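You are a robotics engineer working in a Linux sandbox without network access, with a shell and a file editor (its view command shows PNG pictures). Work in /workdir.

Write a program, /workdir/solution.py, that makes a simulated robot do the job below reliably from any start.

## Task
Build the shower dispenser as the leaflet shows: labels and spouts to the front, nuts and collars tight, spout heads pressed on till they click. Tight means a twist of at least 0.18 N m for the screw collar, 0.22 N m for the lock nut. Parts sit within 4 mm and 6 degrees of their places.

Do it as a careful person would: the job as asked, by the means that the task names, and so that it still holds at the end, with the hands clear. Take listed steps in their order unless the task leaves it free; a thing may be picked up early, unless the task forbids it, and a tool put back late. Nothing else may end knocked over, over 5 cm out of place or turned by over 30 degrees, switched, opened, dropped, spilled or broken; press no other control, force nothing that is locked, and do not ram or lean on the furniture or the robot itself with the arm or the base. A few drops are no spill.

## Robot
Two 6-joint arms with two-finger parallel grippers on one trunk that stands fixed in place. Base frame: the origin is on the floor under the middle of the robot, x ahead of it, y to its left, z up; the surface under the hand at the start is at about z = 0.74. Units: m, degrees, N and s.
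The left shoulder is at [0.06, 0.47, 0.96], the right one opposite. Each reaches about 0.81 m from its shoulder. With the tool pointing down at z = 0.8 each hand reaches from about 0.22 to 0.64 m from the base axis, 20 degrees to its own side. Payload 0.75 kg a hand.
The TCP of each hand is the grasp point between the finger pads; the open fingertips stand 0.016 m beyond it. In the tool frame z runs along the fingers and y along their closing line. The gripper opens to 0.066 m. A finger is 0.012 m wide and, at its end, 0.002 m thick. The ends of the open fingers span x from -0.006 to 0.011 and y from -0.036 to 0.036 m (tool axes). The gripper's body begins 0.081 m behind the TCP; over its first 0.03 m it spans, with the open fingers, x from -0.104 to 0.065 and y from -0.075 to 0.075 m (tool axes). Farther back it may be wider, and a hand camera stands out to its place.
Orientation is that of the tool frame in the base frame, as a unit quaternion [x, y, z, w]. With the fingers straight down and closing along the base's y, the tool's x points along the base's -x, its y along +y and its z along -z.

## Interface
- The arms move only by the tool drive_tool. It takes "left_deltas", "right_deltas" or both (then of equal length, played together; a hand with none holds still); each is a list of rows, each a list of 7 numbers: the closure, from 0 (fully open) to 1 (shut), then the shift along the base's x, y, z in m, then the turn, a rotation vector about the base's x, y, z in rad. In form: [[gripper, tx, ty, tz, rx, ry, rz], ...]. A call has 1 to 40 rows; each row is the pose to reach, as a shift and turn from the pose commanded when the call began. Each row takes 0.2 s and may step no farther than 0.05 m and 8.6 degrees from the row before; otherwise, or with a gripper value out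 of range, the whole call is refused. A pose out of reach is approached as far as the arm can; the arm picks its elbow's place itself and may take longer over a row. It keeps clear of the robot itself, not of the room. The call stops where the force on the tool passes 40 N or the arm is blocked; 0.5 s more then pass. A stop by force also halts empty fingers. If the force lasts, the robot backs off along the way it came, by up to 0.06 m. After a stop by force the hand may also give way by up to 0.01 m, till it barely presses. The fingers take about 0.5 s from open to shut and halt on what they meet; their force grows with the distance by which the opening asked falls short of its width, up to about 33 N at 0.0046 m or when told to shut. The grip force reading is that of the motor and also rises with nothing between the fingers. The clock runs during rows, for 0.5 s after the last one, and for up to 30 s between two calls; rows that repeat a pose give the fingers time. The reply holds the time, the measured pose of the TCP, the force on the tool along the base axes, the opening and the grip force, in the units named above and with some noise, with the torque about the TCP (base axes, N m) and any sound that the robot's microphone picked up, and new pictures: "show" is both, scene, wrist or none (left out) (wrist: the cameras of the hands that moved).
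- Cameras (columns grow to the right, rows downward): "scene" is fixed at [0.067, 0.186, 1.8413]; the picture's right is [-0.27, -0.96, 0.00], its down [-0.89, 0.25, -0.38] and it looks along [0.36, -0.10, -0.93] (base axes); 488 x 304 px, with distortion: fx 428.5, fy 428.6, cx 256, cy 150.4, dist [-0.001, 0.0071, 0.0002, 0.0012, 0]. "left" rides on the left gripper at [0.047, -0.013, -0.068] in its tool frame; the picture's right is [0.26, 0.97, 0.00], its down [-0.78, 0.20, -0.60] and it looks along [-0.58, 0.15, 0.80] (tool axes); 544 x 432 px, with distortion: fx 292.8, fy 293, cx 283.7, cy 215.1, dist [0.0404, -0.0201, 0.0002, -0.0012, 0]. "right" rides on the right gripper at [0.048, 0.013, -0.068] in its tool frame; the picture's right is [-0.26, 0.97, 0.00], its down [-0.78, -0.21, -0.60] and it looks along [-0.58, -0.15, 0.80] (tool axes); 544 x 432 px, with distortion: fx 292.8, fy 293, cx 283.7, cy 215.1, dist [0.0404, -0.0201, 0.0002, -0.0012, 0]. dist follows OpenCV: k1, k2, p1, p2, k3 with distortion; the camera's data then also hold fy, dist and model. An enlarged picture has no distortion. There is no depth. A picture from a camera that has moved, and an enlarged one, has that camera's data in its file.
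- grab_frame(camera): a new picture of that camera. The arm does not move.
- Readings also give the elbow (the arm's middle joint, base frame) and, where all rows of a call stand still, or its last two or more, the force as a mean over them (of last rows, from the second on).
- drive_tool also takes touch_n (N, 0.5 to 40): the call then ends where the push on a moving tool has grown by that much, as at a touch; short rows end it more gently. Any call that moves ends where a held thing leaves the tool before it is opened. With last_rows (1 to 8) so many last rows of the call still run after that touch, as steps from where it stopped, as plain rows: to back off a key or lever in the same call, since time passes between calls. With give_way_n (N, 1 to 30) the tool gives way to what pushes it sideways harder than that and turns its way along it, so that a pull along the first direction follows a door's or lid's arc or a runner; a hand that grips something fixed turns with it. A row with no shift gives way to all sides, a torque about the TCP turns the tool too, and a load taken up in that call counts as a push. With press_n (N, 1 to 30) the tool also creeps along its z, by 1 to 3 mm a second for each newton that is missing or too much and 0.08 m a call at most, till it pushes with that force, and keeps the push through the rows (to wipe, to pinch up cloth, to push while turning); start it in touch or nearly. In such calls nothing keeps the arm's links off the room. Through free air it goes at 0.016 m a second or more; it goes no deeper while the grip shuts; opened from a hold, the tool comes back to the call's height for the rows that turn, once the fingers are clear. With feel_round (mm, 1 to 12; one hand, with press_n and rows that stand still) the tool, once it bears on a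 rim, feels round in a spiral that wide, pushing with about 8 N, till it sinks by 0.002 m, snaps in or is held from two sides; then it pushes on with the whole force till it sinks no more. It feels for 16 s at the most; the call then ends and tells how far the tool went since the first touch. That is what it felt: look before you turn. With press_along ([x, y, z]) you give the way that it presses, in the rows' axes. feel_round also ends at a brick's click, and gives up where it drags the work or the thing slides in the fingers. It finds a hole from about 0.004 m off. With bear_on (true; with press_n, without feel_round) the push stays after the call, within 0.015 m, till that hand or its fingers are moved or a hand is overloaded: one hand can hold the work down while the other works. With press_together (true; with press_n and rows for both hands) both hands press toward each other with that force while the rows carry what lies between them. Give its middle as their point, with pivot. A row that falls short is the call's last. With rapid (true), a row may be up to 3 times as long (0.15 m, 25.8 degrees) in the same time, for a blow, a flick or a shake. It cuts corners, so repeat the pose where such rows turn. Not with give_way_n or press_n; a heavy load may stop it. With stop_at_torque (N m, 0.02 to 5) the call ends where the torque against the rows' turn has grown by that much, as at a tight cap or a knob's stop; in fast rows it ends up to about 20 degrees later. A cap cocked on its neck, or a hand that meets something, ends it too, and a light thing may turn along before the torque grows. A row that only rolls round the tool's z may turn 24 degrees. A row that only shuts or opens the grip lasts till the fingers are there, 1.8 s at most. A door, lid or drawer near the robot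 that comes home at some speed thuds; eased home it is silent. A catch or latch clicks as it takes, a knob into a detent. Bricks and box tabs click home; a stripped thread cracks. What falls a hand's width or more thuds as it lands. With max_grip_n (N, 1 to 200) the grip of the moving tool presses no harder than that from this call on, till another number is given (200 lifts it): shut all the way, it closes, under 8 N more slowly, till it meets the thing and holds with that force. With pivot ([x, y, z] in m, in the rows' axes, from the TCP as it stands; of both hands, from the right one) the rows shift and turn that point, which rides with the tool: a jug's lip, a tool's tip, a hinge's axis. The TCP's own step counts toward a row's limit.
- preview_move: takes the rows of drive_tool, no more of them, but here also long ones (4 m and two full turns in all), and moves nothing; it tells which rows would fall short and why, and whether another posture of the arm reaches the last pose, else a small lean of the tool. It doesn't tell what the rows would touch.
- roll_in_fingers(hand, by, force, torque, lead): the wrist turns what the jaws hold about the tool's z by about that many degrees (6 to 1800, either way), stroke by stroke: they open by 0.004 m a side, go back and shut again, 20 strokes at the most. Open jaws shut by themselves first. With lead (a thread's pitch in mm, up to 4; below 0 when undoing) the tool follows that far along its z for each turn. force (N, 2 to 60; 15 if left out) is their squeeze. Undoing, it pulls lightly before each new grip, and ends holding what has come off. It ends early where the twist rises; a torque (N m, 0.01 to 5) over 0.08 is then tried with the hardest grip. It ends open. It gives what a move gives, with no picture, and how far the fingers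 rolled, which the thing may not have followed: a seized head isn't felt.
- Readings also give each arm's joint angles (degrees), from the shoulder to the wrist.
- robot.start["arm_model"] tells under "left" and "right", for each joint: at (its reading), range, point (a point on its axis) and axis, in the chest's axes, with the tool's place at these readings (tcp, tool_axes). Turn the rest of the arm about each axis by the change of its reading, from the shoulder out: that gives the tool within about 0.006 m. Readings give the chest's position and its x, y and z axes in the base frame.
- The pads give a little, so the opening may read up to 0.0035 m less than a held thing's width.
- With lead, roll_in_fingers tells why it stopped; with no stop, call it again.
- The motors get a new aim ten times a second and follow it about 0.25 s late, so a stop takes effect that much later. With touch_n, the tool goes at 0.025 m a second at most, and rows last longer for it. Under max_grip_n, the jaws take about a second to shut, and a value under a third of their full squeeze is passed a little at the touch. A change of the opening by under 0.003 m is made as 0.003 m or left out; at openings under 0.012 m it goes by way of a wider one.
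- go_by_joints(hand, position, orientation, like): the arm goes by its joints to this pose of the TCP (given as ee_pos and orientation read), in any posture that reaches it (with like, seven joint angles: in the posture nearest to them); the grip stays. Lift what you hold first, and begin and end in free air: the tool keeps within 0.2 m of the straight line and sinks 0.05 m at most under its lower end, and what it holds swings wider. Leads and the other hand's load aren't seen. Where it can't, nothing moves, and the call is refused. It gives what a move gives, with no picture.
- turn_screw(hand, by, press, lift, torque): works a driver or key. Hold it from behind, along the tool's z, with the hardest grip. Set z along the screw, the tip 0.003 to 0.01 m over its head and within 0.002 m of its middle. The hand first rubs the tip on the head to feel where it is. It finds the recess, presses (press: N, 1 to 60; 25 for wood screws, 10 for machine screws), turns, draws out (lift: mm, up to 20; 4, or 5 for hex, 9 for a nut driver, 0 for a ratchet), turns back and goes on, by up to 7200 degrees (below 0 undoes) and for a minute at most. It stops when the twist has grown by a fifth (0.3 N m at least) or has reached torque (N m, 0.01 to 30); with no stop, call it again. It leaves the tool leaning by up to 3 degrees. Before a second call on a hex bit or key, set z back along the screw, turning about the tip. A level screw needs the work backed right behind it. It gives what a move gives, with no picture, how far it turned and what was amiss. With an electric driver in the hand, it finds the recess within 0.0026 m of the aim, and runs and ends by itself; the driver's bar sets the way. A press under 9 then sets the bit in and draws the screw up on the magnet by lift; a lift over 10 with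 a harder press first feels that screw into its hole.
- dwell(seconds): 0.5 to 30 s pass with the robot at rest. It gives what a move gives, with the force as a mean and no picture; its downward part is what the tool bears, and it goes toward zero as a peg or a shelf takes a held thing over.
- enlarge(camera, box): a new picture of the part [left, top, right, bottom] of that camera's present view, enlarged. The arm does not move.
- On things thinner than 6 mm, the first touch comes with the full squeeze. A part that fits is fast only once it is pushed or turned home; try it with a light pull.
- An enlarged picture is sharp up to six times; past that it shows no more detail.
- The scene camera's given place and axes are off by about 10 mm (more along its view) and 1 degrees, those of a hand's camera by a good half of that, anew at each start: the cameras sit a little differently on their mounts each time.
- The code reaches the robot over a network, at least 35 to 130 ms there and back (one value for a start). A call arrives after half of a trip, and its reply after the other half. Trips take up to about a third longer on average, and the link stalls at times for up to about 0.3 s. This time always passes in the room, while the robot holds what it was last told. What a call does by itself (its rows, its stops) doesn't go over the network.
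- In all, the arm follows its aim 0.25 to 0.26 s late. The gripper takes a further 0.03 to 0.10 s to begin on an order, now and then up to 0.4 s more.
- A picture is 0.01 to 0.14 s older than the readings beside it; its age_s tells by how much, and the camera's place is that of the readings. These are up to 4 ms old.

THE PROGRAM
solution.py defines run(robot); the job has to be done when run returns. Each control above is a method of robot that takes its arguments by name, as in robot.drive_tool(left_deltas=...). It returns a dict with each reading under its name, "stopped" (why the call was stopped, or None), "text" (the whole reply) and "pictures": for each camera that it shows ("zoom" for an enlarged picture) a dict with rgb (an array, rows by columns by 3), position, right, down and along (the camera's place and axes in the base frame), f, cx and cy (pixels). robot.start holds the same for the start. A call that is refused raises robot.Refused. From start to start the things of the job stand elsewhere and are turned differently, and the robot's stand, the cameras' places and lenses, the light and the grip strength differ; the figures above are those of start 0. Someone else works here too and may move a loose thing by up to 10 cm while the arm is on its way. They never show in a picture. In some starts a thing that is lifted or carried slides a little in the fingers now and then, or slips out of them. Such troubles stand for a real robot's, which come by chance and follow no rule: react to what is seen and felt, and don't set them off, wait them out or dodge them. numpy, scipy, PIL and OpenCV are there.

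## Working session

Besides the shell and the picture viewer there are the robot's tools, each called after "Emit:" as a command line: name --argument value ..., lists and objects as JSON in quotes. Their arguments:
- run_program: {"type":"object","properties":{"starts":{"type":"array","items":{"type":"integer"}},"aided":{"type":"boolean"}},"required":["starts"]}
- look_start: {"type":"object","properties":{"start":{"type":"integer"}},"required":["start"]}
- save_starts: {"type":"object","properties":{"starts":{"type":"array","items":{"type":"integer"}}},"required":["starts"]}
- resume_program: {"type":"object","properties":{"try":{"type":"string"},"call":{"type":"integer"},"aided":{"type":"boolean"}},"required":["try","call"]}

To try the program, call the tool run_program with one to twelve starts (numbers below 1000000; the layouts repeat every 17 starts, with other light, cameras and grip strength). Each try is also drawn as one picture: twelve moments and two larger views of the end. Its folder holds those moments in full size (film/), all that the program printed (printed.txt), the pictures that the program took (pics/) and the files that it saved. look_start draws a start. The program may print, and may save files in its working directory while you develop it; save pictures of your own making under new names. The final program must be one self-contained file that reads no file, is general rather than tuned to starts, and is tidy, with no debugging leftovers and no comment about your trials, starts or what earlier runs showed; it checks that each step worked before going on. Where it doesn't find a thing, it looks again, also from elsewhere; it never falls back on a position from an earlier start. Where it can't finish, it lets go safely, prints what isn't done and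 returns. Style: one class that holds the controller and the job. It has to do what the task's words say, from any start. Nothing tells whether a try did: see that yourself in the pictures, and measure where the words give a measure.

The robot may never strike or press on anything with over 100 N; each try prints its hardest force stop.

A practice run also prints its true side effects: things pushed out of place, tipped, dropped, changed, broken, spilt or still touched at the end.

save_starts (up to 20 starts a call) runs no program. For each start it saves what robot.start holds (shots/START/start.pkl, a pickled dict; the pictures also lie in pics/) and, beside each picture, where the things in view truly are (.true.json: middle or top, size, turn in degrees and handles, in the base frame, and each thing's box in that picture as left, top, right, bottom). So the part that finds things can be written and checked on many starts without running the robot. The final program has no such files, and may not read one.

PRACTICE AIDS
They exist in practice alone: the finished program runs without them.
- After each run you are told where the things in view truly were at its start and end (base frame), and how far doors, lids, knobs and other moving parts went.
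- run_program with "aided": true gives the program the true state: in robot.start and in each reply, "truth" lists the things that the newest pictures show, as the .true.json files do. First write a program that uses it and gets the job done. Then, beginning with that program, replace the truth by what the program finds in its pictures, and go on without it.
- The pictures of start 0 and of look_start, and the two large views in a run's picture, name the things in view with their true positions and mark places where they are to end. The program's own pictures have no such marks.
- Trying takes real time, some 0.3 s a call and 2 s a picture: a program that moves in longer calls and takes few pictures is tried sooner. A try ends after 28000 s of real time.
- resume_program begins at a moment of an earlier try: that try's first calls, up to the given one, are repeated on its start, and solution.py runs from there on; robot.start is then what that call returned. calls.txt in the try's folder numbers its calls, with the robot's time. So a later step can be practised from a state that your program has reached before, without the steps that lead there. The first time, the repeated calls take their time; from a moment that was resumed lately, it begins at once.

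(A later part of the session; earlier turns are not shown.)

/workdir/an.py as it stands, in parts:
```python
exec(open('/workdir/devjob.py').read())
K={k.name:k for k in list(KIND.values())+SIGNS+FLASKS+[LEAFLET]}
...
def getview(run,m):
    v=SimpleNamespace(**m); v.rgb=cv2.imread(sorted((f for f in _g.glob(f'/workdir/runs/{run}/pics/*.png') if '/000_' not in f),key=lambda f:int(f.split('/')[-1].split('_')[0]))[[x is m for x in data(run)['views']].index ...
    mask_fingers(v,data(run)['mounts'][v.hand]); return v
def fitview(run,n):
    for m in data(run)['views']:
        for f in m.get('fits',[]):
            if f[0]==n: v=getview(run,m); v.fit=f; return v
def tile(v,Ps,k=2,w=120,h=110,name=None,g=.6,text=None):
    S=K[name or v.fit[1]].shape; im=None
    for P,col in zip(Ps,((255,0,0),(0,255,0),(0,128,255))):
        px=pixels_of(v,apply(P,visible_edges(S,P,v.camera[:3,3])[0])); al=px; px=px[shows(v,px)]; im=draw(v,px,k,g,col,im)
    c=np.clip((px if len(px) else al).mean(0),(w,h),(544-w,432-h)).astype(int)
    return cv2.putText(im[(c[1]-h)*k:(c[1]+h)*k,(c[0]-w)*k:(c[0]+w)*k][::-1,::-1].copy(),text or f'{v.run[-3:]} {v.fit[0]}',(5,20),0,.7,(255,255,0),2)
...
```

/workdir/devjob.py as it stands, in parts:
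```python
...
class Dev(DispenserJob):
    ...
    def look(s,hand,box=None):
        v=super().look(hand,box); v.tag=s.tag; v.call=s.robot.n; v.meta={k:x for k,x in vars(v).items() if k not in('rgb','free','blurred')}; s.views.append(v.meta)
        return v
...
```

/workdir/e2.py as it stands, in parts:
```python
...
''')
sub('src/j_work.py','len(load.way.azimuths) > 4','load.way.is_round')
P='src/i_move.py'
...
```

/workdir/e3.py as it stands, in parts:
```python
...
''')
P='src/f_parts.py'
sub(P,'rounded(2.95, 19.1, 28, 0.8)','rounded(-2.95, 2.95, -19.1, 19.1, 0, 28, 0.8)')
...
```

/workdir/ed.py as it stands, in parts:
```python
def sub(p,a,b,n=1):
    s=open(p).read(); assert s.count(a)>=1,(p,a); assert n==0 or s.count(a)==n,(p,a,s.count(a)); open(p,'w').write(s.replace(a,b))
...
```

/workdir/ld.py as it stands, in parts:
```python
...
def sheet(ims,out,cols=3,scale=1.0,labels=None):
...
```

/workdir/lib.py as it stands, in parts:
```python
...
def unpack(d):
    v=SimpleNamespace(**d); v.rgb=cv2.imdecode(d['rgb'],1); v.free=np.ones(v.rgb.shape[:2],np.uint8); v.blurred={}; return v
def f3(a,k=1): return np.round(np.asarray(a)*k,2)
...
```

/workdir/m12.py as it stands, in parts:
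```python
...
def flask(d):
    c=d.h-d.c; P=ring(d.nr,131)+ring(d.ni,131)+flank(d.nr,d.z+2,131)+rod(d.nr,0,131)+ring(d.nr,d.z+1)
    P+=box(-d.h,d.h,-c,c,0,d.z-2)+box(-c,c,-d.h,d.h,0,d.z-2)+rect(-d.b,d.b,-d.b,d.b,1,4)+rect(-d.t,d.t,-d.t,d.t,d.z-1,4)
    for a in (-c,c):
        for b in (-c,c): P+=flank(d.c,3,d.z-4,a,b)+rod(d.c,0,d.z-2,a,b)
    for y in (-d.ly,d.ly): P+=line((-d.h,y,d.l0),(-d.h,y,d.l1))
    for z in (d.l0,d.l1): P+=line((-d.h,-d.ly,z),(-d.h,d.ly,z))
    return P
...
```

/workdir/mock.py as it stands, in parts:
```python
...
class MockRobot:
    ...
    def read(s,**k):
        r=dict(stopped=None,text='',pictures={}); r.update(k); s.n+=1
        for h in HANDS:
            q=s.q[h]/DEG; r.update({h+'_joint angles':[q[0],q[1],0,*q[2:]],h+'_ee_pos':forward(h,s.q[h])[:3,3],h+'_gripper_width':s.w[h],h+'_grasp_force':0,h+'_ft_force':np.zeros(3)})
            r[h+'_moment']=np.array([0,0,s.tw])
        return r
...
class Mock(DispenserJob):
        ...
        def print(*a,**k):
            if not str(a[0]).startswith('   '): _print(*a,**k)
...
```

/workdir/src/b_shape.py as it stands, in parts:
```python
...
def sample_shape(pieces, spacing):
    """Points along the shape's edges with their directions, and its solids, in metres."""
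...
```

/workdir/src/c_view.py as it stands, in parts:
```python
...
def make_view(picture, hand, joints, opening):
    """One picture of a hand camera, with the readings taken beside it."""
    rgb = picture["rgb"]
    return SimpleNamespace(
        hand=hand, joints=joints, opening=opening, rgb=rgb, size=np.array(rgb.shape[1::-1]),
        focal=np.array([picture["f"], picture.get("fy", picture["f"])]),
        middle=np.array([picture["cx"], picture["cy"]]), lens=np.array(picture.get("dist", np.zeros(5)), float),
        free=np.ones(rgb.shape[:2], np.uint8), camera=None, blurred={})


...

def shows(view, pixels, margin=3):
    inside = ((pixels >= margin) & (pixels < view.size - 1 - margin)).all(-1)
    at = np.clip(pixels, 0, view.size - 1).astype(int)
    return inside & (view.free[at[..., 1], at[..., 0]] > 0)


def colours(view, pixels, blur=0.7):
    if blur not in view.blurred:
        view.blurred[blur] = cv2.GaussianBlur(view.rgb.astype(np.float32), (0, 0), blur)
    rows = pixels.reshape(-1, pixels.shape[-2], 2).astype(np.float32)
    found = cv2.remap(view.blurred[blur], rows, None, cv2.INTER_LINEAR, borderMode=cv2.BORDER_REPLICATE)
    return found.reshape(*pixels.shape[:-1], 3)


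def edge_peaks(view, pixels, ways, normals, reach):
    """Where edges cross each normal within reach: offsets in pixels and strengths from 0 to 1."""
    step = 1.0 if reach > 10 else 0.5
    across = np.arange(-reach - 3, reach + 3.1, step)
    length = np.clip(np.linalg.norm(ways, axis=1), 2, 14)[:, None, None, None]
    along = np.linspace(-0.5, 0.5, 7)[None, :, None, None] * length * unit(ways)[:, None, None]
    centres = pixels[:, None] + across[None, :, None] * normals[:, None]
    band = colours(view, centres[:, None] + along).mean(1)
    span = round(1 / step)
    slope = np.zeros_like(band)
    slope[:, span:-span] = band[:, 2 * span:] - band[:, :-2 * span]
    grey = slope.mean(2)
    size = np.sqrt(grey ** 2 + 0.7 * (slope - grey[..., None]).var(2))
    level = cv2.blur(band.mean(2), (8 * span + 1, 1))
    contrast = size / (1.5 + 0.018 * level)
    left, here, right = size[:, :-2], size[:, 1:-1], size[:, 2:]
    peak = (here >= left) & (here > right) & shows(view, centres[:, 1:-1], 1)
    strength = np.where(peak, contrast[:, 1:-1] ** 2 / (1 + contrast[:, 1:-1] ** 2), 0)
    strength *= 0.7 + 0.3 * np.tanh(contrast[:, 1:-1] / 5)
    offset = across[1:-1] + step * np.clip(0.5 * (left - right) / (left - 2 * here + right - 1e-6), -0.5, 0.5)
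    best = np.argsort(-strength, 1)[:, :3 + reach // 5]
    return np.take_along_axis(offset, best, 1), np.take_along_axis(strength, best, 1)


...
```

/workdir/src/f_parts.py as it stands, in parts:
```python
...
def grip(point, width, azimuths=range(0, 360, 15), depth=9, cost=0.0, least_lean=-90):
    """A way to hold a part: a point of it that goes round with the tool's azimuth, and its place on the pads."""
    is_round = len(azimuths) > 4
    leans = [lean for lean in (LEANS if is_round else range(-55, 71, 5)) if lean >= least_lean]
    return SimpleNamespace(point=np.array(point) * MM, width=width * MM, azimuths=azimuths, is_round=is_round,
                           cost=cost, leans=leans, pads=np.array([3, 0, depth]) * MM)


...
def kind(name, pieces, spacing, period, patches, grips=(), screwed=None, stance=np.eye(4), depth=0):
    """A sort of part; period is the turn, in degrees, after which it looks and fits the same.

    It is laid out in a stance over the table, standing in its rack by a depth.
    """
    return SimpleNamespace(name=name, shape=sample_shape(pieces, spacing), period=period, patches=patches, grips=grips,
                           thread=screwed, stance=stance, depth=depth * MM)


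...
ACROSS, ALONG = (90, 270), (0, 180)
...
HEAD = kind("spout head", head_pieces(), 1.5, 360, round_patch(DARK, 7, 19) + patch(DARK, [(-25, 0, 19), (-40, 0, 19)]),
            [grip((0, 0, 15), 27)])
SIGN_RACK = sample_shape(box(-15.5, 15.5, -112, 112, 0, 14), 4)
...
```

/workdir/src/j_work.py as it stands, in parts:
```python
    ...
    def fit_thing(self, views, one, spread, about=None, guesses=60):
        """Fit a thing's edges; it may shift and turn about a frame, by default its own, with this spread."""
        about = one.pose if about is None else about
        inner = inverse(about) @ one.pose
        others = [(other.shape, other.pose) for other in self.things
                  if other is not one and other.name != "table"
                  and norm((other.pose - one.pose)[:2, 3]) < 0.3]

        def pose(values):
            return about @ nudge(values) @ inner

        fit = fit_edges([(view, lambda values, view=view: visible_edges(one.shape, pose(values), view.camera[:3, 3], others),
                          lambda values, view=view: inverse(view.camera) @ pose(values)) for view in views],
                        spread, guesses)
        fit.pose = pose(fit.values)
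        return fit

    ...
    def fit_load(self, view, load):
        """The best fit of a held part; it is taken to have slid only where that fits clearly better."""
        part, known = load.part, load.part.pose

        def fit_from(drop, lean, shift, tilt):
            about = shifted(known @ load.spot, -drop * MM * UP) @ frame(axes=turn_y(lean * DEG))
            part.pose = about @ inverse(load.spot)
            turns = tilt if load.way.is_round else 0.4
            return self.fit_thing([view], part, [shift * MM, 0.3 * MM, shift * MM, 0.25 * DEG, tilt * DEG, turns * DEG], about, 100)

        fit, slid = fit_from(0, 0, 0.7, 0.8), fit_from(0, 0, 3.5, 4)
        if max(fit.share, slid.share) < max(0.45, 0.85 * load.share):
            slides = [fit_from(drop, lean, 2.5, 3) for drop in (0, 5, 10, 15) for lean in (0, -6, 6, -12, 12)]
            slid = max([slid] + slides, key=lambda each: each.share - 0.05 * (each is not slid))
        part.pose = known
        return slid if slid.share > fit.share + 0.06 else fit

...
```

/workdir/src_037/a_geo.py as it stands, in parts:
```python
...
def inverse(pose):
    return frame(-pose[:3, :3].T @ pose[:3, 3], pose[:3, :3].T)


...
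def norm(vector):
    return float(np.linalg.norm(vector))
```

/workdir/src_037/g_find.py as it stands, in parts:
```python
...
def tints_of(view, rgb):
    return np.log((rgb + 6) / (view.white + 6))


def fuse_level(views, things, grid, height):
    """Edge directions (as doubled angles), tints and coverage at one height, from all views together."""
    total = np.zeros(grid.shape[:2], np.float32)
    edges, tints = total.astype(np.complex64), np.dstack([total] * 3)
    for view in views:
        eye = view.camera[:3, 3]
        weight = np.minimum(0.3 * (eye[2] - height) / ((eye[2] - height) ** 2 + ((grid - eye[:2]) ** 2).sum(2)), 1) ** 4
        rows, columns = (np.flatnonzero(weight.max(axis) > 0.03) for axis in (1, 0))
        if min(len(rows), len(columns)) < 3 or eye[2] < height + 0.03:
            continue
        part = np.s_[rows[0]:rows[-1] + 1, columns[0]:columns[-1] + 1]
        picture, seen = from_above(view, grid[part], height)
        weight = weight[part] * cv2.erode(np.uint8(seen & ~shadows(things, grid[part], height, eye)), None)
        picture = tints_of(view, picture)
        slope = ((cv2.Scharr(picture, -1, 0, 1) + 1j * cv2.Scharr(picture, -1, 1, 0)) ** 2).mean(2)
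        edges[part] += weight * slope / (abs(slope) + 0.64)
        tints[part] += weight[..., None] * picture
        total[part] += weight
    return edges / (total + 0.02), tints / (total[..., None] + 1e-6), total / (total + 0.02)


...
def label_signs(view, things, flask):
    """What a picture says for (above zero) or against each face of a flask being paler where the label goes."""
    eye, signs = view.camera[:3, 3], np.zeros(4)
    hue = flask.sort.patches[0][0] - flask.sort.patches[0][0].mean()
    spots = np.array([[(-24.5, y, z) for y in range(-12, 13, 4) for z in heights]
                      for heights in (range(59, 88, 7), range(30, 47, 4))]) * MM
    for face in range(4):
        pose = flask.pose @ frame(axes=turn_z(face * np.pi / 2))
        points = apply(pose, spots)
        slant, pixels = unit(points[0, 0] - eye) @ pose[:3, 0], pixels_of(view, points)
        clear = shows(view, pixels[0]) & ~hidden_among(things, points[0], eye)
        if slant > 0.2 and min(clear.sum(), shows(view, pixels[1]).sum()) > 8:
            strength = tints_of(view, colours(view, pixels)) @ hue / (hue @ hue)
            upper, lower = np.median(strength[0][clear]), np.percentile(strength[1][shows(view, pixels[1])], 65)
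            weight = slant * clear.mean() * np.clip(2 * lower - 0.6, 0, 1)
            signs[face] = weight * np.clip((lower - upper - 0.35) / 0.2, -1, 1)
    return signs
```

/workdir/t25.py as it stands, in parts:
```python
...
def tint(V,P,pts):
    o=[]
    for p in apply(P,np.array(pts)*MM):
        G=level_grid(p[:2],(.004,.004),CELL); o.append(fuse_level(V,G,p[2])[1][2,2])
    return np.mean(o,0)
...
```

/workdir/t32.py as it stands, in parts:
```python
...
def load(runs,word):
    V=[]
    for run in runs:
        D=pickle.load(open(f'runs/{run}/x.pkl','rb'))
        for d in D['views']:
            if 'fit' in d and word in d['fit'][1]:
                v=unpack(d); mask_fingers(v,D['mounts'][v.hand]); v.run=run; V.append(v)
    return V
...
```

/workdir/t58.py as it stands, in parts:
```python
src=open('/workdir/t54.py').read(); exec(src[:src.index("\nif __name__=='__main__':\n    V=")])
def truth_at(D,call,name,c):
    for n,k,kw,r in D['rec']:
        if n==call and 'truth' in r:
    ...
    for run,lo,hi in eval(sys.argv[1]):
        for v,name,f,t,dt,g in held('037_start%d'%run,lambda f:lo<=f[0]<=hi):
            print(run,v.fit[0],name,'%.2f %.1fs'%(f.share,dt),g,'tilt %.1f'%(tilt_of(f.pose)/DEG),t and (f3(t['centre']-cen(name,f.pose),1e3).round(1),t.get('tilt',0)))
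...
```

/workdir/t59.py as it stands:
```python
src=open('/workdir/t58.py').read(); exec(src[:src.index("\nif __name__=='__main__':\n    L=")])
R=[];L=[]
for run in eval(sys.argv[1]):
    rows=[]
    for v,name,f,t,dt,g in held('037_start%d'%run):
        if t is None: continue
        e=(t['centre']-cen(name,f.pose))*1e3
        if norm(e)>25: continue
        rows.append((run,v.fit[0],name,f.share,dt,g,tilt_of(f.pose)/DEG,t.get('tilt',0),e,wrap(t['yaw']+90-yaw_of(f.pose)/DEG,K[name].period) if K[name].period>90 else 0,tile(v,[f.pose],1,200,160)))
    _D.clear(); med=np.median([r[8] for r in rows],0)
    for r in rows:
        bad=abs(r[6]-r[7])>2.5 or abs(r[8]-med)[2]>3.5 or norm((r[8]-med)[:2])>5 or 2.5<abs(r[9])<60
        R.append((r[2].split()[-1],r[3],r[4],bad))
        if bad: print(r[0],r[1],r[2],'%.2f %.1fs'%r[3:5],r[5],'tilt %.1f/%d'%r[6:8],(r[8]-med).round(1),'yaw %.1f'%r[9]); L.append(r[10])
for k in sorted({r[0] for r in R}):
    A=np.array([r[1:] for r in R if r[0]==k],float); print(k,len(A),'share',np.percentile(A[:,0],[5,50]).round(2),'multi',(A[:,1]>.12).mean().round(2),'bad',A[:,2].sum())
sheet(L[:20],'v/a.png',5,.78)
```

View /workdir/v/a.png

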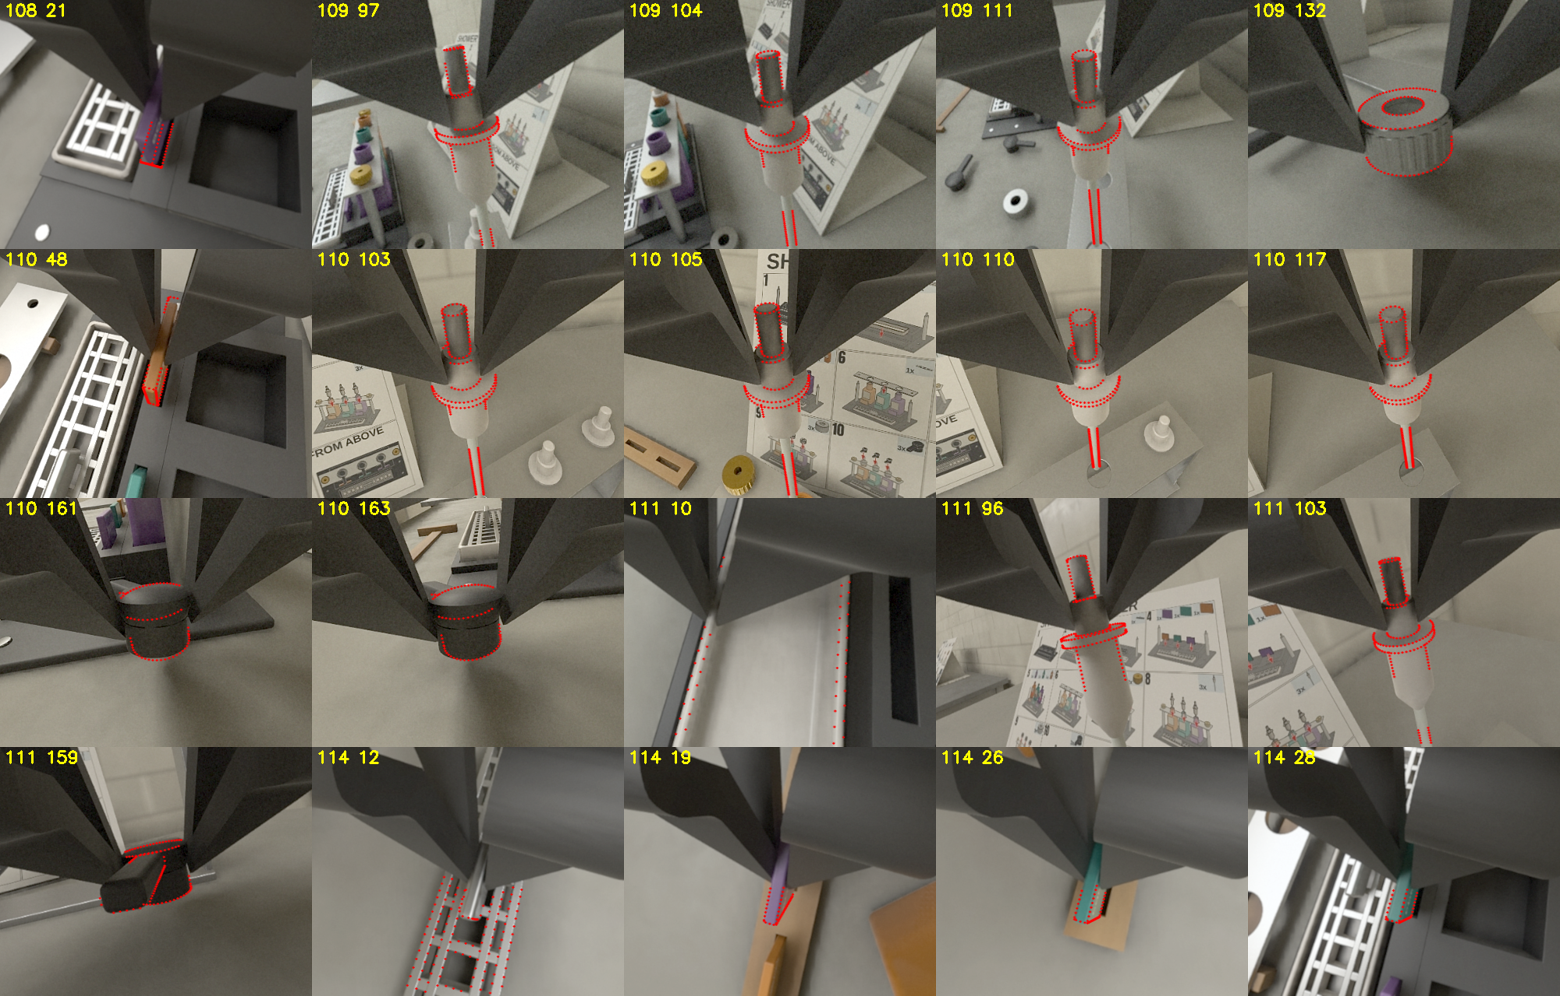

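```bash
cd /workdir; grep -n "fit#15[7-9]\|fit#16[0-9]" runs/037_start110/log.txt | head -3; awk '/fit#158/{f=1} f{print} /fit#168/{exit}' runs/037_start110/log.txt | cut -c1-200; grep "CARRY spout" runs/037_start110/log.txt;  python an.py "[('037_110',[159,160,161,163,165])]" 5 .8 2 100
```

```text
891:  fit#157 spout head held share 0.68 n125 [ 0.01  0.05  0.03 -0.03  0.13  0.04] true-est [-0.1  5.2  0.7] yaw 0 tilt 1
904:  fit#158 spout head rest share 0.69 n138 [ 0.8  -0.15 -0.46  0.01 -0.01 -0.38] true-est [0.1 5.2 0.7] yaw 0 tilt 1
909:  fit#159 spout head rest share 0.55 n163 [-0.36  0.08 -0.12 -0.03 -0.01 -2.13] true-est [2.6 4.4 2.3] yaw 0 tilt 0
  fit#158 spout head rest share 0.69 n138 [ 0.8  -0.15 -0.46  0.01 -0.01 -0.38] true-est [0.1 5.2 0.7] yaw 0 tilt 1
 RESULT spout head [ 0.8  -0.15 -0.46  0.    0.   -0.38] true-est [0.1 5.2 0.7] yaw 0 tilt 1
== MARK c22 963 real 2613 cpu 173 sim 1990
CARRY spout head r g27 lean30 az120>120 c8.3 span  to [ -89.28 -193.1     0.  ]
   fingers {'right': (43, 0.0435, 0.1)}
  fit#159 spout head rest share 0.55 n163 [-0.36  0.08 -0.12 -0.03 -0.01 -2.13] true-est [2.6 4.4 2.3] yaw 0 tilt 0
   967 glide z38.5 miss [0.23 2.   2.32] rot [-0.25 -0.43 -0.05] Fz 3.7 
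  fit#160 spout head rest share 0.63 n120 [-0.14  0.14  0.21 -0.01 -0.01  0.23] true-est [2.7 4.3 2. ] yaw 0 tilt 0
   969 glide z14.4 miss [-1.41  0.2   1.91] rot [-0.53  0.19 -0.27] Fz 4.2 
   970 glide z14.4 miss [-0.49  1.28  2.13] rot [-0.08 -0.16  0.07] Fz 4.2 
   971 glide z14.4 miss [-0.43  0.89  1.04] rot [-0.01 -0.06 -0.02] Fz 3.3 
   fingers {'right': (0, 0.0251, 24.9)}
   973 glide z10.4 miss [1.1  0.07 1.32] rot [ 0.03 -0.38  0.01] Fz -6.4 
  fit#161 spout head held share 0.32 n70 [ 1.    0.21  1.22  0.02 -0.34  0.03] true-est [ 9.9 11.   0.6] yaw -42 tilt 15
  fit#162 spout head held share 0.37 n74 [2.25 0.08 1.07 0.01 1.44 0.46] true-est [ 9.9 10.   1. ] yaw -42 tilt 15
  fit#163 spout head held share 0.29 n72 [ 0.53  0.1   0.37  0.03 -0.08 -0.02] true-est [10.  10.2  0.3] yaw -43 tilt 16
  fit#164 spout head held share 0.37 n73 [ 1.66  0.06 -0.48  0.02  1.9  -0.36] true-est [10.2  9.2  1.4] yaw -42 tilt 16
   977 glide z3.0 miss [ 0.7  -0.24 -1.35] rot [-0.12  0.04 -0.29] Fz 4.9 
   978 glide z3.0 miss [ 0.76 -0.12 -0.59] rot [-0.03 -0.16  0.09] Fz -6.4 
   979 glide z3.0 miss [ 0.24 -0.37 -0.17] rot [-0.09  0.06 -0.06] Fz -7.2 
   980 glide* z-3.0 miss [ 0.96 -0.22  2.23] rot [ 0.22 -0.17 -0.15] Fz 8.9 
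  TAP 1 stuck -0.8 at [ 0.99  0.04  0.25 -0.11 -0.15] true-est [9.4 9.6 1.3] yaw -41 tilt 13
 INSERTED spout head taps 1
   fingers {'right': (35, 0.0351, 0.1)}
   982 glide z39.5 miss [0.96 0.93 0.82] rot [ 0.01 -0.22  0.35] Fz -7.1 
   983 glide z74.4 miss [-2.14 -0.85 -0.53] rot [ 0.12  0.04 -0.12] Fz -5.1 
  fit#165 spout head rest share 0.16 n163 [-0.24 -3.14 -2.36 -0.   -0.    0.28] true-est [11.4  9.4  3.9] yaw -42 tilt 0
Starting over: the spout head is not where it was.
   fingers {'right': (35, 0.0351, 0.1)}
   986 glide z100.2 miss [-1.17  0.08  0.38] rot [0.   0.06 0.27] Fz -5.9 
   987 glide z134.7 miss [-1.8   0.92  1.24] rot [ 0.02  0.   -0.04] Fz -6.0 
 cand spout head ['0.52/0.79', '0.12/0.47', '0.00/0.22', '0.00/0.22'] [ 347.04 -274.59  740.1 ] -58 0
== MARK c23 991 real 2651 cpu 176 sim 2034
CARRY spout head r g27 lean0 az150>150 c0.9 span  to [  0.  -72.  160.3]
   fingers {'right': (43, 0.0432, 0.1)}
  fit#166 spout head rest share 0.68 n139 [ 0.43 -0.34  0.03  0.03  0.    0.31] true-est [2.6 4.3 1.4] yaw 1 tilt 0
   995 glide z43.1 miss [1.32 0.28 0.54] rot [-0.04 -0.11 -0.27] Fz 3.6 
  fit#167 spout head rest share 0.70 n142 [ 0.14 -0.14 -0.27  0.04 -0.01 -0.19] true-est [2.6 4.5 1.6] yaw 1 tilt 0
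   997 glide z14.9 miss [1.58 0.95 0.22] rot [ 0.09 -0.18 -0.05] Fz 3.8 
   998 glide z14.9 miss [ 0.74  0.66 -0.08] rot [ 0.21 -0.16  0.07] Fz -6.6 
   fingers {'right': (0, 0.0254, 24.8)}
   1000 glide z11.2 miss [ 0.14 -0.94  0.24] rot [-0.19 -0.09  0.09] Fz -5.9 
  fit#168 spout head held share 0.66 n81 [ 0.21  0.07  0.77  0.01 -0.27  0.72] true-est [2.7 4.9 1.4] yaw 0 tilt 1
CARRY spout head r g27 lean-25 az210>210 c2.3 span  to [  0.   72.  160.3]
CARRY spout head r g27 lean0 az165>165 c1.3 span  to [  0.    0.  160.3]
CARRY spout head r g27 lean30 az120>120 c8.3 span  to [ -89.28 -193.1     0.  ]
CARRY spout head r g27 lean0 az150>150 c0.9 span  to [  0.  -72.  160.3]
```

View /workdir/v/a.png

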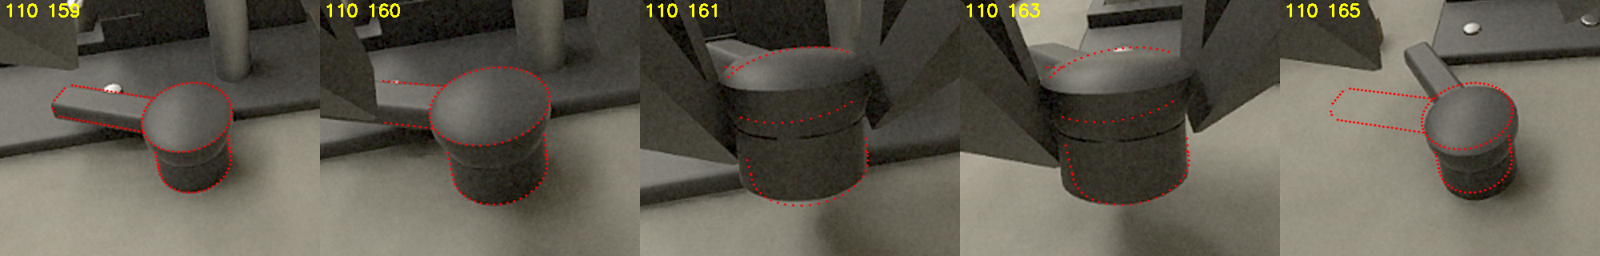

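```bash
cd /workdir; cat > e1.py <<'EOF'
from ed import *
sub('src/f_parts.py','[grip((0, 0, 15), 27)])','[grip((0, 0, 15), 27, [(side + off) % 360 for side in ALONG for off in range(-36, 37, 12)])])')
sub('src/j_work.py','''            slid = max([slid] + slides, key=lambda each: each.share - 0.05 * (each is not slid))
''','''            far = max(slides, key=lambda each: each.share)
            print('      near %.2f %.2f far %.2f was %.2f' % (fit.share, slid.share, far.share, load.share), six(gap(known, far.pose)), part.name)
            slid = far if far.share > max(fit.share, slid.share) + 0.15 else slid
''')
EOF
python e1.py; python t59.py "[108,109,110,111,112,113,114,115,116]" | grep near | awk '{if ($5-($2>$3?$2:$3)>0.04) print}'
```

```text
      near 0.42 0.45 far 0.57 was 0.70 [ -0.11  -2.42 -15.61  -9.6    0.02  -0.04] body wash sign
      near 0.45 0.45 far 0.57 was 0.70 [-0.15  2.03 -2.04  2.18 -0.08  0.  ] conditioner sign
      near 0.35 0.36 far 0.41 was 0.60 [ 0.35 -0.83  2.53 -5.1  -2.91  0.29] spout head
      near 0.67 0.67 far 0.73 was 0.81 [ 0.14  1.68 -0.27  0.86 -0.07 -0.08] body wash flask
      near 0.40 0.44 far 0.64 was 0.50 [  0.09   0.46 -14.03  -5.62   0.11  -0.04] shampoo sign
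      near 0.39 0.41 far 0.51 was 0.56 [ 1.02 -0.49 -2.98 -0.09 -0.18  0.21] pump insert
      near 0.26 0.44 far 0.68 was 0.64 [  0.16   0.76 -14.6    0.37   0.06  -0.12] body wash flask
      near 0.40 0.48 far 0.64 was 0.68 [ 0.07 -6.06  0.74 -3.42 -0.11  0.18] body wash flask
      near 0.21 0.26 far 0.31 was 0.49 [-4.28 -9.81 -9.46 -4.13  0.03  0.02] body wash flask
      near 0.30 0.31 far 0.56 was 0.60 [ -0.38   2.29 -12.97   1.49   0.26   0.16] body wash flask
      near 0.48 0.47 far 0.58 was 0.63 [  0.1    1.36 -15.11  10.27  -0.06  -0.04] shampoo sign
      near 0.23 0.28 far 0.61 was 0.63 [-20.81  -0.89   2.4   -0.62  13.81  -0.06] body wash flask
      near 0.44 0.47 far 0.51 was 0.60 [-1.92 12.08  0.86  5.51  0.73  3.26] pump insert
```

```bash
cd /workdir; cat > e1.py <<'EOF'
from ed import *
p='src/c_view.py'
sub(p,'''camera=None, blurred={})''','''camera=None, blurred={}, beside={}, wanted=None)''')
sub(p,'''def shows(view, pixels, margin=3):
    inside = ((pixels >= margin) & (pixels < view.size - 1 - margin)).all(-1)
    at = np.clip(pixels, 0, view.size - 1).astype(int)
    return inside & (view.free[at[..., 1], at[..., 0]] > 0)
''','''def shows(view, pixels, margin=3, mask=None):
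    inside = ((pixels >= margin) & (pixels < view.size - 1 - margin)).all(-1)
    at = np.clip(pixels, 0, view.size - 1).astype(int)
    return inside & ((view.free if mask is None else mask)[at[..., 1], at[..., 0]] > 0)
''')
sub(p,'shows(view, centres[:, 1:-1], 1)','shows(view, centres[:, 1:-1], 1, view.wanted)')
p='src/g_find.py'
sub(p,'''def fuse_level(''','''def hue_strength(view, rgb, sort):
    return tints_of(view, rgb) @ sort.hue / (sort.hue @ sort.hue)


def view_for(view, sort):
    """The view, in which only edges beside the part's hue count if it has a strong one."""
    if norm(sort.hue) < 0.3:
        return view
    if sort.name not in view.beside:
        strength = hue_strength(view, cv2.GaussianBlur(view.rgb.astype(np.float32), (0, 0), 1.2), sort)
        view.beside[sort.name] = view.free & cv2.dilate(np.uint8(strength > 0.35), np.ones((5, 5), np.uint8))
    return SimpleNamespace(**{**vars(view), "wanted": view.beside[sort.name]})


def fuse_level(''')
sub(p,'''    hue = flask.sort.patches[0][0] - flask.sort.patches[0][0].mean()
''','')
sub(p,'strength = tints_of(view, colours(view, pixels)) @ hue / (hue @ hue)','strength = hue_strength(view, colours(view, pixels), flask.sort)')
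p='src/f_parts.py'
sub(p,'''    return SimpleNamespace(name=name, shape=sample_shape(pieces, spacing), period=period, patches=patches, grips=grips,
                           thread=screwed, stance=stance, depth=depth * MM)''','''    tint = patches[0][0] if patches else np.zeros(3)
    return SimpleNamespace(name=name, shape=sample_shape(pieces, spacing), period=period, patches=patches, grips=grips,
                           hue=tint - tint.mean(), thread=screwed, stance=stance, depth=depth * MM)''')
p='src/j_work.py'
sub(p,'''        inner = inverse(about) @ one.pose
''','''        inner, views = inverse(about) @ one.pose, [view_for(view, one.sort) for view in views]
''')
sub('an.py','v.blurred={}; v.run=run','v.blurred={}; v.beside={}; v.wanted=None; v.run=run')
sub('lib.py','v.blurred={}; return v','v.blurred={}; v.beside={}; v.wanted=None; return v')
sub('devjob.py',"if k not in('rgb','free','blurred')","if k not in('rgb','free','blurred','beside','wanted')")
EOF
python e1.py; python t59.py "[108,109,110,111,112,113,114,115,116]" > v/o.txt; grep near v/o.txt | awk '{if ($5-($2>$3?$2:$3)>0.04) print}'; grep -v "near\|pump" v/o.txt
```

```text
      near 0.31 0.35 far 0.45 was 0.60 [-0.08  2.76 -5.3   4.75 -0.    0.01] body wash sign
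      near 0.34 0.37 far 0.49 was 0.60 [ 0.2  -1.94  0.02 -3.73  0.03  0.21] conditioner sign
      near 0.35 0.36 far 0.41 was 0.60 [ 0.35 -0.83  2.53 -5.1  -2.91  0.29] spout head
      near 0.34 0.34 far 0.50 was 0.60 [ -0.09 -26.8    4.88 -15.98  -0.05  -0.04] body wash flask
      near 0.62 0.62 far 0.67 was 0.79 [ 0.14  0.17  0.01  0.08 -0.05  0.28] body wash flask
      near 0.27 0.24 far 0.38 was 0.60 [-0.14  4.34 -0.74  7.29 -0.02  0.1 ] conditioner sign
      near 0.39 0.41 far 0.51 was 0.56 [ 1.02 -0.49 -2.98 -0.09 -0.18  0.21] pump insert
      near 0.48 0.45 far 0.52 was 0.60 [ 0.17  2.99 -4.51  3.06 -0.09  0.03] body wash sign
      near 0.13 0.31 far 0.61 was 0.64 [  0.02   0.88 -14.56   0.43   0.09  -0.08] body wash flask
      near 0.42 0.42 far 0.56 was 0.61 [-0.07 -6.25  0.71 -3.56 -0.03  0.24] body wash flask
      near 0.22 0.38 far 0.54 was 0.58 [ -0.46   2.41 -12.98   1.56   0.3    0.12] body wash flask
      near 0.41 0.44 far 0.49 was 0.63 [-0.46  0.98 -7.42 -1.27  0.18 -0.12] shampoo sign
      near 0.20 0.32 far 0.61 was 0.62 [-20.81  -0.9    2.39  -0.63  13.82  -0.04] body wash flask
      near 0.44 0.47 far 0.51 was 0.60 [-1.92 12.08  0.86  5.51  0.73  3.26] pump insert
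109 132 screw collar 0.68 0.0s [ 0.37  0.07  0.43  0.02 -0.08  0.  ] tilt 0.4/0 [-5.3  0.3  2.1] yaw 0.0
110 48 shampoo sign 0.49 0.0s [-0.23 -0.3  -0.12  0.01  0.07  0.07] tilt 0.0/0 [-0.9 -0.1 -3.8] yaw 0.9
110 161 spout head 0.35 0.2s [ 0.96  0.18  1.21  0.01 -0.3   0.04] tilt 0.5/15 [9.5 6.  0.4] yaw -42.3
110 163 spout head 0.39 0.2s [ 1.11  0.2  -0.2   0.02  1.97  0.22] tilt 2.3/16 [9.9 4.9 0.9] yaw -43.3
111 10 drip pan 0.80 0.0s [-0.02  0.45 -0.07 -0.   -0.19 -0.06] tilt 2.6/0 [0.5 0.1 0.7] yaw 0.8
111 44 body wash flask 0.50 0.3s [  2.58  -0.15   1.49   0.05 -15.98  -0.04] tilt 16.2/0 [ 3.5 -4.9 -1.7] yaw 0.4
111 46 body wash flask 0.48 0.0s [  8.14  -0.19   2.81   0.06 -19.7   -0.32] tilt 19.9/0 [-17.6  -7.1  -3.8] yaw 1.0
111 159 spout head 0.61 0.0s [-2.69  0.25  1.03  0.08 -0.63  0.68] tilt 0.7/1 [ 8.  -0.6  0.5] yaw -0.0
114 12 drip grid 0.73 0.0s [-0.23  0.03  0.32  0.02  0.   -0.03] tilt 0.2/0 [ 4.8  1.5 -0.3] yaw -0.9
114 19 body wash sign 0.35 0.1s [ 0.39  0.15  1.71 -0.01 -0.12 -0.06] tilt 0.2/0 [ 5.  -0.3 -0.3] yaw -0.9
114 26 conditioner sign 0.27 0.2s [ 0.02 -0.02  0.03  0.01 -0.    0.01] tilt 0.3/0 [ 5.6 -0.1  1.4] yaw -1.0
114 40 body wash flask 0.47 0.2s [ 2.23  0.18 -0.18  0.04  2.83 -1.96] tilt 3.0/0 [ 6.5 -3.3  1.8] yaw 0.8
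115 48 body wash flask 0.58 0.2s [  4.08   0.18 -14.45   0.03   2.33   0.08] tilt 6.5/3 [-0.8  0.6 -0.2] yaw -0.3
115 50 body wash flask 0.54 0.0s [  3.39   0.37 -13.75  -0.03   4.33   0.06] tilt 11.3/5 [0.7 0.  0. ] yaw -0.5
115 52 body wash flask 0.26 0.3s [  2.64   0.29 -13.61  -0.06   4.07   0.1 ] tilt 18.1/5 [ 1.6  1.6 -0.7] yaw -1.5
115 54 body wash flask 0.24 0.3s [  3.88   0.4  -14.25   0.07   4.05   0.15] tilt 18.1/4 [ 3.  -0.  -6.2] yaw -1.5
collar 52 share [0.59 0.73] multi 0.02 bad 1.0
flask 85 share [0.4  0.61] multi 0.25 bad 7.0
grid 23 share [0.56 0.71] multi 0.35 bad 1.0
head 41 share [0.57 0.75] multi 0.07 bad 3.0
insert 42 share [0.44 0.55] multi 0.19 bad 9.0
nut 6 share [0.71 0.8 ] multi 0.0 bad 0.0
pan 20 share [0.75 0.8 ] multi 0.0 bad 1.0
sign 58 share [0.35 0.55] multi 0.24 bad 3.0
yoke 17 share [0.58 0.72] multi 0.12 bad 0.0
```

```bash
cd /workdir; cat > t60.py <<'EOF'
src=open('/workdir/t58.py').read(); exec(src[:src.index("\nif __name__=='__main__':\n    L=")])
L=[]
for run,n in ((111,44),(114,19),(114,26),(114,40),(108,21),(114,35),(116,49),(115,60)):
    v=fitview('037_start%d'%run,n); S=K[v.fit[1]]; s=hue_strength(v,cv2.GaussianBlur(v.rgb.astype(np.float32),(0,0),1.2),S)
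    a=tile(v,[v.fit[3]],1,130,130); v.rgb=cv2.applyColorMap(np.uint8(np.clip((s+.2)/1.4,0,1)*255),cv2.COLORMAP_JET)[...,::-1].copy(); L+=[a,tile(v,[v.fit[3]],1,130,130,g=1)]
sheet(L,'v/a.png',6,1)
EOF
python t60.py
```

```text
(no output)
```

View /workdir/v/a.png

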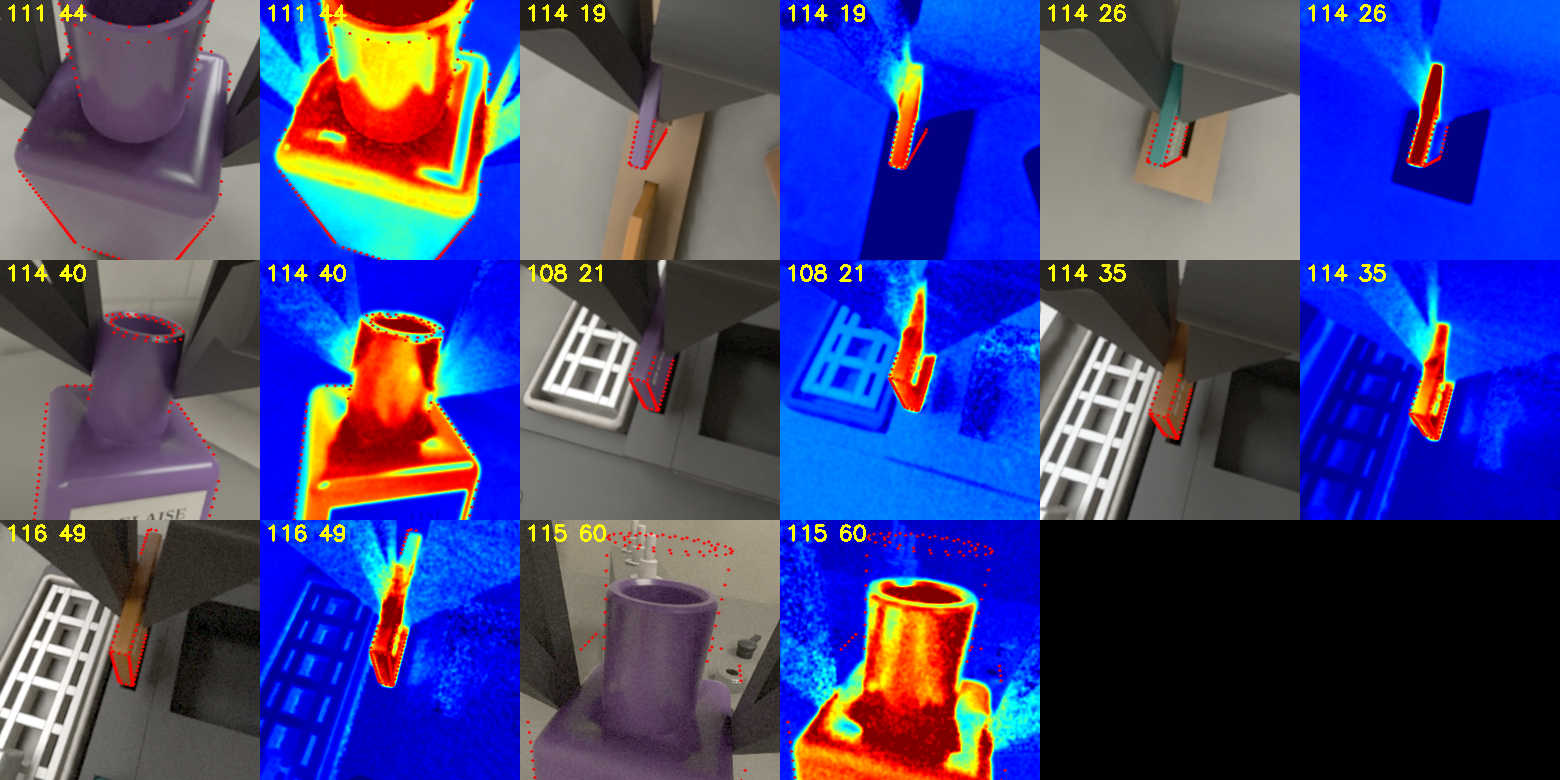

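```bash
cd /workdir; cp src_037/g_find.py src/g_find.py; cat > e1.py <<'EOF'
from ed import *
p='src/c_view.py'
sub(p,'''camera=None, blurred={}, beside={}, wanted=None)''','''camera=None, blurred={})''')
sub(p,'def shows(view, pixels, margin=3, mask=None):','def shows(view, pixels, margin=3):')
sub(p,'((view.free if mask is None else mask)[at','(view.free[at')
sub(p,'shows(view, centres[:, 1:-1], 1, view.wanted)','shows(view, centres[:, 1:-1], 1)')
p='src/f_parts.py'
sub(p,'''    tint = patches[0][0] if patches else np.zeros(3)
''','')
sub(p,'hue=tint - tint.mean(), ','')
p='src/j_work.py'
sub(p,'''        inner, views = inverse(about) @ one.pose, [view_for(view, one.sort) for view in views]
''','''        inner = inverse(about) @ one.pose
''')
sub(p,'''        if max(fit.share, slid.share) < max(0.45, 0.85 * load.share):
''','''        near = max(fit.share, slid.share)
        if near < max(0.45, 0.85 * load.share) and norm(part.shape.high - part.shape.low) > 0.08:
''')
sub(p,'far.share > max(fit.share, slid.share) + 0.15','far.share > near + 0.12')
EOF
python e1.py; diff src/c_view.py src_037/c_view.py; python t59.py "[108,109,110,111,112,113,114,115,116]" > v/o.txt; grep near v/o.txt | awk '{if ($5-($2>$3?$2:$3)>0.03) print}'; grep -v "near\|pump" v/o.txt; grep -c near v/o.txt
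```

```text
3,5d2
< GRAIN = 0.35 * MM
< 
< 
97d93
<         grain = np.maximum(1, GRAIN * view.focal[0] / local[keep, 2:])
101c97
<                           for way in np.eye(len(values))], 1) / (tiny * grain)
---
>                           for way in np.eye(len(values))], 1) / tiny
104c100
<         offset, strength = edge_peaks(view, pixels, runs, normals * grain, reach)
---
>         offset, strength = edge_peaks(view, pixels, runs, normals, reach)
      near 0.67 0.67 far 0.73 was 0.81 [ 0.14  1.68 -0.27  0.86 -0.07 -0.08] body wash flask
      near 0.39 0.41 far 0.51 was 0.56 [ 1.02 -0.49 -2.98 -0.09 -0.18  0.21] pump insert
      near 0.26 0.44 far 0.68 was 0.64 [  0.16   0.76 -14.6    0.37   0.06  -0.12] body wash flask
      near 0.40 0.48 far 0.64 was 0.68 [ 0.07 -6.06  0.74 -3.42 -0.11  0.18] body wash flask
      near 0.21 0.26 far 0.31 was 0.49 [-4.28 -9.81 -9.46 -4.13  0.03  0.02] body wash flask
      near 0.30 0.31 far 0.56 was 0.60 [ -0.38   2.29 -12.97   1.49   0.26   0.16] body wash flask
      near 0.23 0.28 far 0.61 was 0.63 [-20.81  -0.89   2.4   -0.62  13.81  -0.06] body wash flask
      near 0.44 0.47 far 0.51 was 0.60 [-1.92 12.08  0.86  5.51  0.73  3.26] pump insert
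109 28 conditioner sign 0.45 0.0s [-0.32 -0.25  0.07 -0.06  3.09  0.36] tilt 2.7/0 [-0.   0.8 -1.3] yaw -1.0
109 132 screw collar 0.68 0.0s [ 0.37  0.07  0.43  0.02 -0.08  0.  ] tilt 0.4/0 [-5.3  0.3  2. ] yaw 0.0
110 48 shampoo sign 0.50 0.0s [-0.25 -0.31 -0.15  0.01  0.03  0.06] tilt 0.0/0 [-0.9  0.  -3.8] yaw 0.9
110 161 spout head 0.35 0.0s [ 0.96  0.18  1.21  0.01 -0.3   0.04] tilt 0.5/15 [9.5 6.1 0.4] yaw -42.3
110 163 spout head 0.39 0.0s [ 1.11  0.2  -0.2   0.02  1.97  0.22] tilt 2.3/16 [9.9 5.  0.9] yaw -43.3
111 10 drip pan 0.80 0.0s [-0.02  0.45 -0.07 -0.   -0.19 -0.06] tilt 2.6/0 [0.6 0.1 0.6] yaw 0.8
111 159 spout head 0.61 0.0s [-2.69  0.25  1.03  0.08 -0.63  0.68] tilt 0.7/1 [ 8.1 -0.6  0.5] yaw -0.0
114 12 drip grid 0.73 0.0s [-0.23  0.03  0.32  0.02  0.   -0.03] tilt 0.2/0 [ 4.8  1.3 -0.3] yaw -0.9
114 19 body wash sign 0.65 0.0s [-0.1   0.25  0.35 -0.01  0.07 -0.13] tilt 0.1/0 [5.1 0.  1. ] yaw -0.8
114 26 conditioner sign 0.64 0.0s [ 0.5   0.05 -0.04  0.06 -0.07 -0.04] tilt 0.3/0 [5.5 0.2 1.4] yaw -0.9
114 40 body wash flask 0.46 0.2s [0.06 0.17 0.14 0.13 0.19 0.05] tilt 0.5/0 [ 6.3 -3.3  1.5] yaw -1.2
115 48 body wash flask 0.58 0.3s [  3.98   0.06 -14.68  -0.09   2.68   0.11] tilt 6.6/3 [-0.8  0.7  0. ] yaw -0.3
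115 50 body wash flask 0.49 0.3s [  2.53   0.1  -11.39  -0.12   4.44   0.14] tilt 11.3/5 [ 0.5  0.8 -2.4] yaw -0.6
115 52 body wash flask 0.27 0.3s [  1.87   0.03 -11.2   -0.16   4.37   0.29] tilt 18.1/5 [ 1.5  2.4 -3.2] yaw -1.7
115 54 body wash flask 0.21 0.3s [  2.31   0.1  -11.56  -0.04   4.13   0.22] tilt 18.1/4 [ 3.9  1.3 -8.9] yaw -1.5
collar 52 share [0.59 0.73] multi 0.0 bad 1.0
flask 85 share [0.55 0.67] multi 0.13 bad 5.0
grid 23 share [0.56 0.71] multi 0.35 bad 1.0
head 41 share [0.57 0.75] multi 0.0 bad 3.0
insert 42 share [0.44 0.55] multi 0.19 bad 9.0
nut 6 share [0.71 0.8 ] multi 0.0 bad 0.0
pan 20 share [0.75 0.8 ] multi 0.0 bad 1.0
sign 58 share [0.45 0.62] multi 0.0 bad 4.0
yoke 17 share [0.58 0.72] multi 0.12 bad 0.0
29
```

```bash
cd /workdir; tail -60 runs/037_start113/log.txt | grep -v "glide\|fingers" | cut -c1-200; ls runs/037_start113/*.ck | tail -3; tail -12 runs/037_start115/log.txt | cut -c1-200;  ls runs/037_start115/*.ck | tail -2
```

```text
  fit#87 lock nut rest share 0.69 n81 [ 0.47 -0.15  0.65  0.01 -0.01 -0.  ] 
 RESULT lock nut [ 0.46  0.17  0.65  0.    0.   37.5 ] 
== MARK c12 495 real 1585 cpu 132 sim 1019
CARRY lock nut r g27 lean10 az180>112.5 c3.5 span 150.0 to [   0.  -132.   116.3]
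  fit#88 lock nut rest share 0.58 n81 [-0.25  1.5  -0.14 -0.01  0.    0.  ] 
  fit#89 lock nut rest share 0.12 n81 [ 0.63 -0.03 -0.03  0.    0.   -0.  ] 
Starting over: the lock nut is not where it was.
 cand lock nut ['0.00/0.29', '0.00/0.19', '0.00/0.17', '0.00/0.15'] [195.15 -83.77 739.75] -7 0
 cand lock nut ['0.02/0.36', '0.00/0.16', '0.00/0.16', '0.00/0.17'] [191.87 -87.35 740.31] -8 0
 cand lock nut ['0.02/0.36', '0.00/0.16', '0.00/0.16', '0.00/0.17'] [191.87 -87.35 740.31] -8 0
 cand lock nut ['0.00/0.31', '0.00/0.14', '0.00/0.12', '0.00/0.14'] [191.81 -87.47 740.35] -7 0
 cand lock nut ['0.00/0.31', '0.00/0.16', '0.00/0.17', '0.00/0.16'] [191.81 -87.47 740.35] -7 0
 cand lock nut ['0.00/0.31', '0.00/0.17', '0.00/0.15', '0.00/0.16'] [191.83 -87.47 740.36] -7 0
 cand lock nut ['0.00/0.31', '0.00/0.17', '0.00/0.15', '0.00/0.16'] [191.83 -87.47 740.36] -7 0
 cand lock nut ['0.00/0.36', '0.00/0.17', '0.00/0.14', '0.00/0.16'] [191.51 -87.68 740.5 ] -7 0
 cand lock nut ['0.02/0.40', '0.00/0.16', '0.00/0.16', '0.00/0.16'] [191.42 -87.62 740.69] -7 0
Traceback (most recent call last):
  File "SRC", line 1834, in do_step
    self.carry(leg)
    ~~~~~~~~~~^^^^^
  File "<string>", line 69, in carry
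  File "SRC", line 1586, in carry
    self.pick(leg)
    ~~~~~~~~~^^^^^
  File "SRC", line 1508, in pick
    self.reach_for(leg)
    ~~~~~~~~~~~~~~^^^^^
  File "SRC", line 1500, in reach_for
    self.see_resting(self.look(hand), part, 2 * MM)
    ~~~~~~~~~~~~~~~~^^^^^^^^^^^^^^^^^^^^^^^^^^^^^^^
  File "SRC", line 1465, in see_resting
    raise RuntimeError("the %s is not where it was" % part.name)
RuntimeError: the lock nut is not where it was

During handling of the above exception, another exception occurred:

Traceback (most recent call last):
  File "solution.py", line 5, in run
    try: j.build(); print('DONE',j.robot.n,round(time.time()-j.t0))
         ~~~~~~~^^
  File "SRC", line 1886, in build
    self.do_step(step)
    ~~~~~~~~~~~~^^^^^^
  File "SRC", line 1843, in do_step
    self.find_again(part, [origin, leg.place])
    ~~~~~~~~~~~~~~~^^^^^^^^^^^^^^^^^^^^^^^^^^^
  File "SRC", line 1875, in find_again
    self.find(part, views, level_grid(last[:2, 3], (0.16, 0.16), CELL), stances, places)
    ~~~~~~~~~^^^^^^^^^^^^^^^^^^^^^^^^^^^^^^^^^^^^^^^^^^^^^^^^^^^^^^^^^^^^^^^^^^^^^^^^^^^
  File "SRC", line 1728, in find
    raise RuntimeError("the %s was not found" % part.name)
RuntimeError: the lock nut was not found

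runs/037_start113/c10_381.ck
runs/037_start113/c11_401.ck
runs/037_start113/c12_495.ck
  File "solution.py", line 5, in run
    try: j.build(); print('DONE',j.robot.n,round(time.time()-j.t0))
         ~~~~~~~^^
  File "SRC", line 1886, in build
    self.do_step(step)
    ~~~~~~~~~~~~^^^^^^
  File "SRC", line 1830, in do_step
    leg = self.next_leg(step, part)
  File "SRC", line 1823, in next_leg
    raise RuntimeError("no grasp is found")
RuntimeError: no grasp is found

runs/037_start115/c07_638.ck
runs/037_start115/c08_662.ck
```

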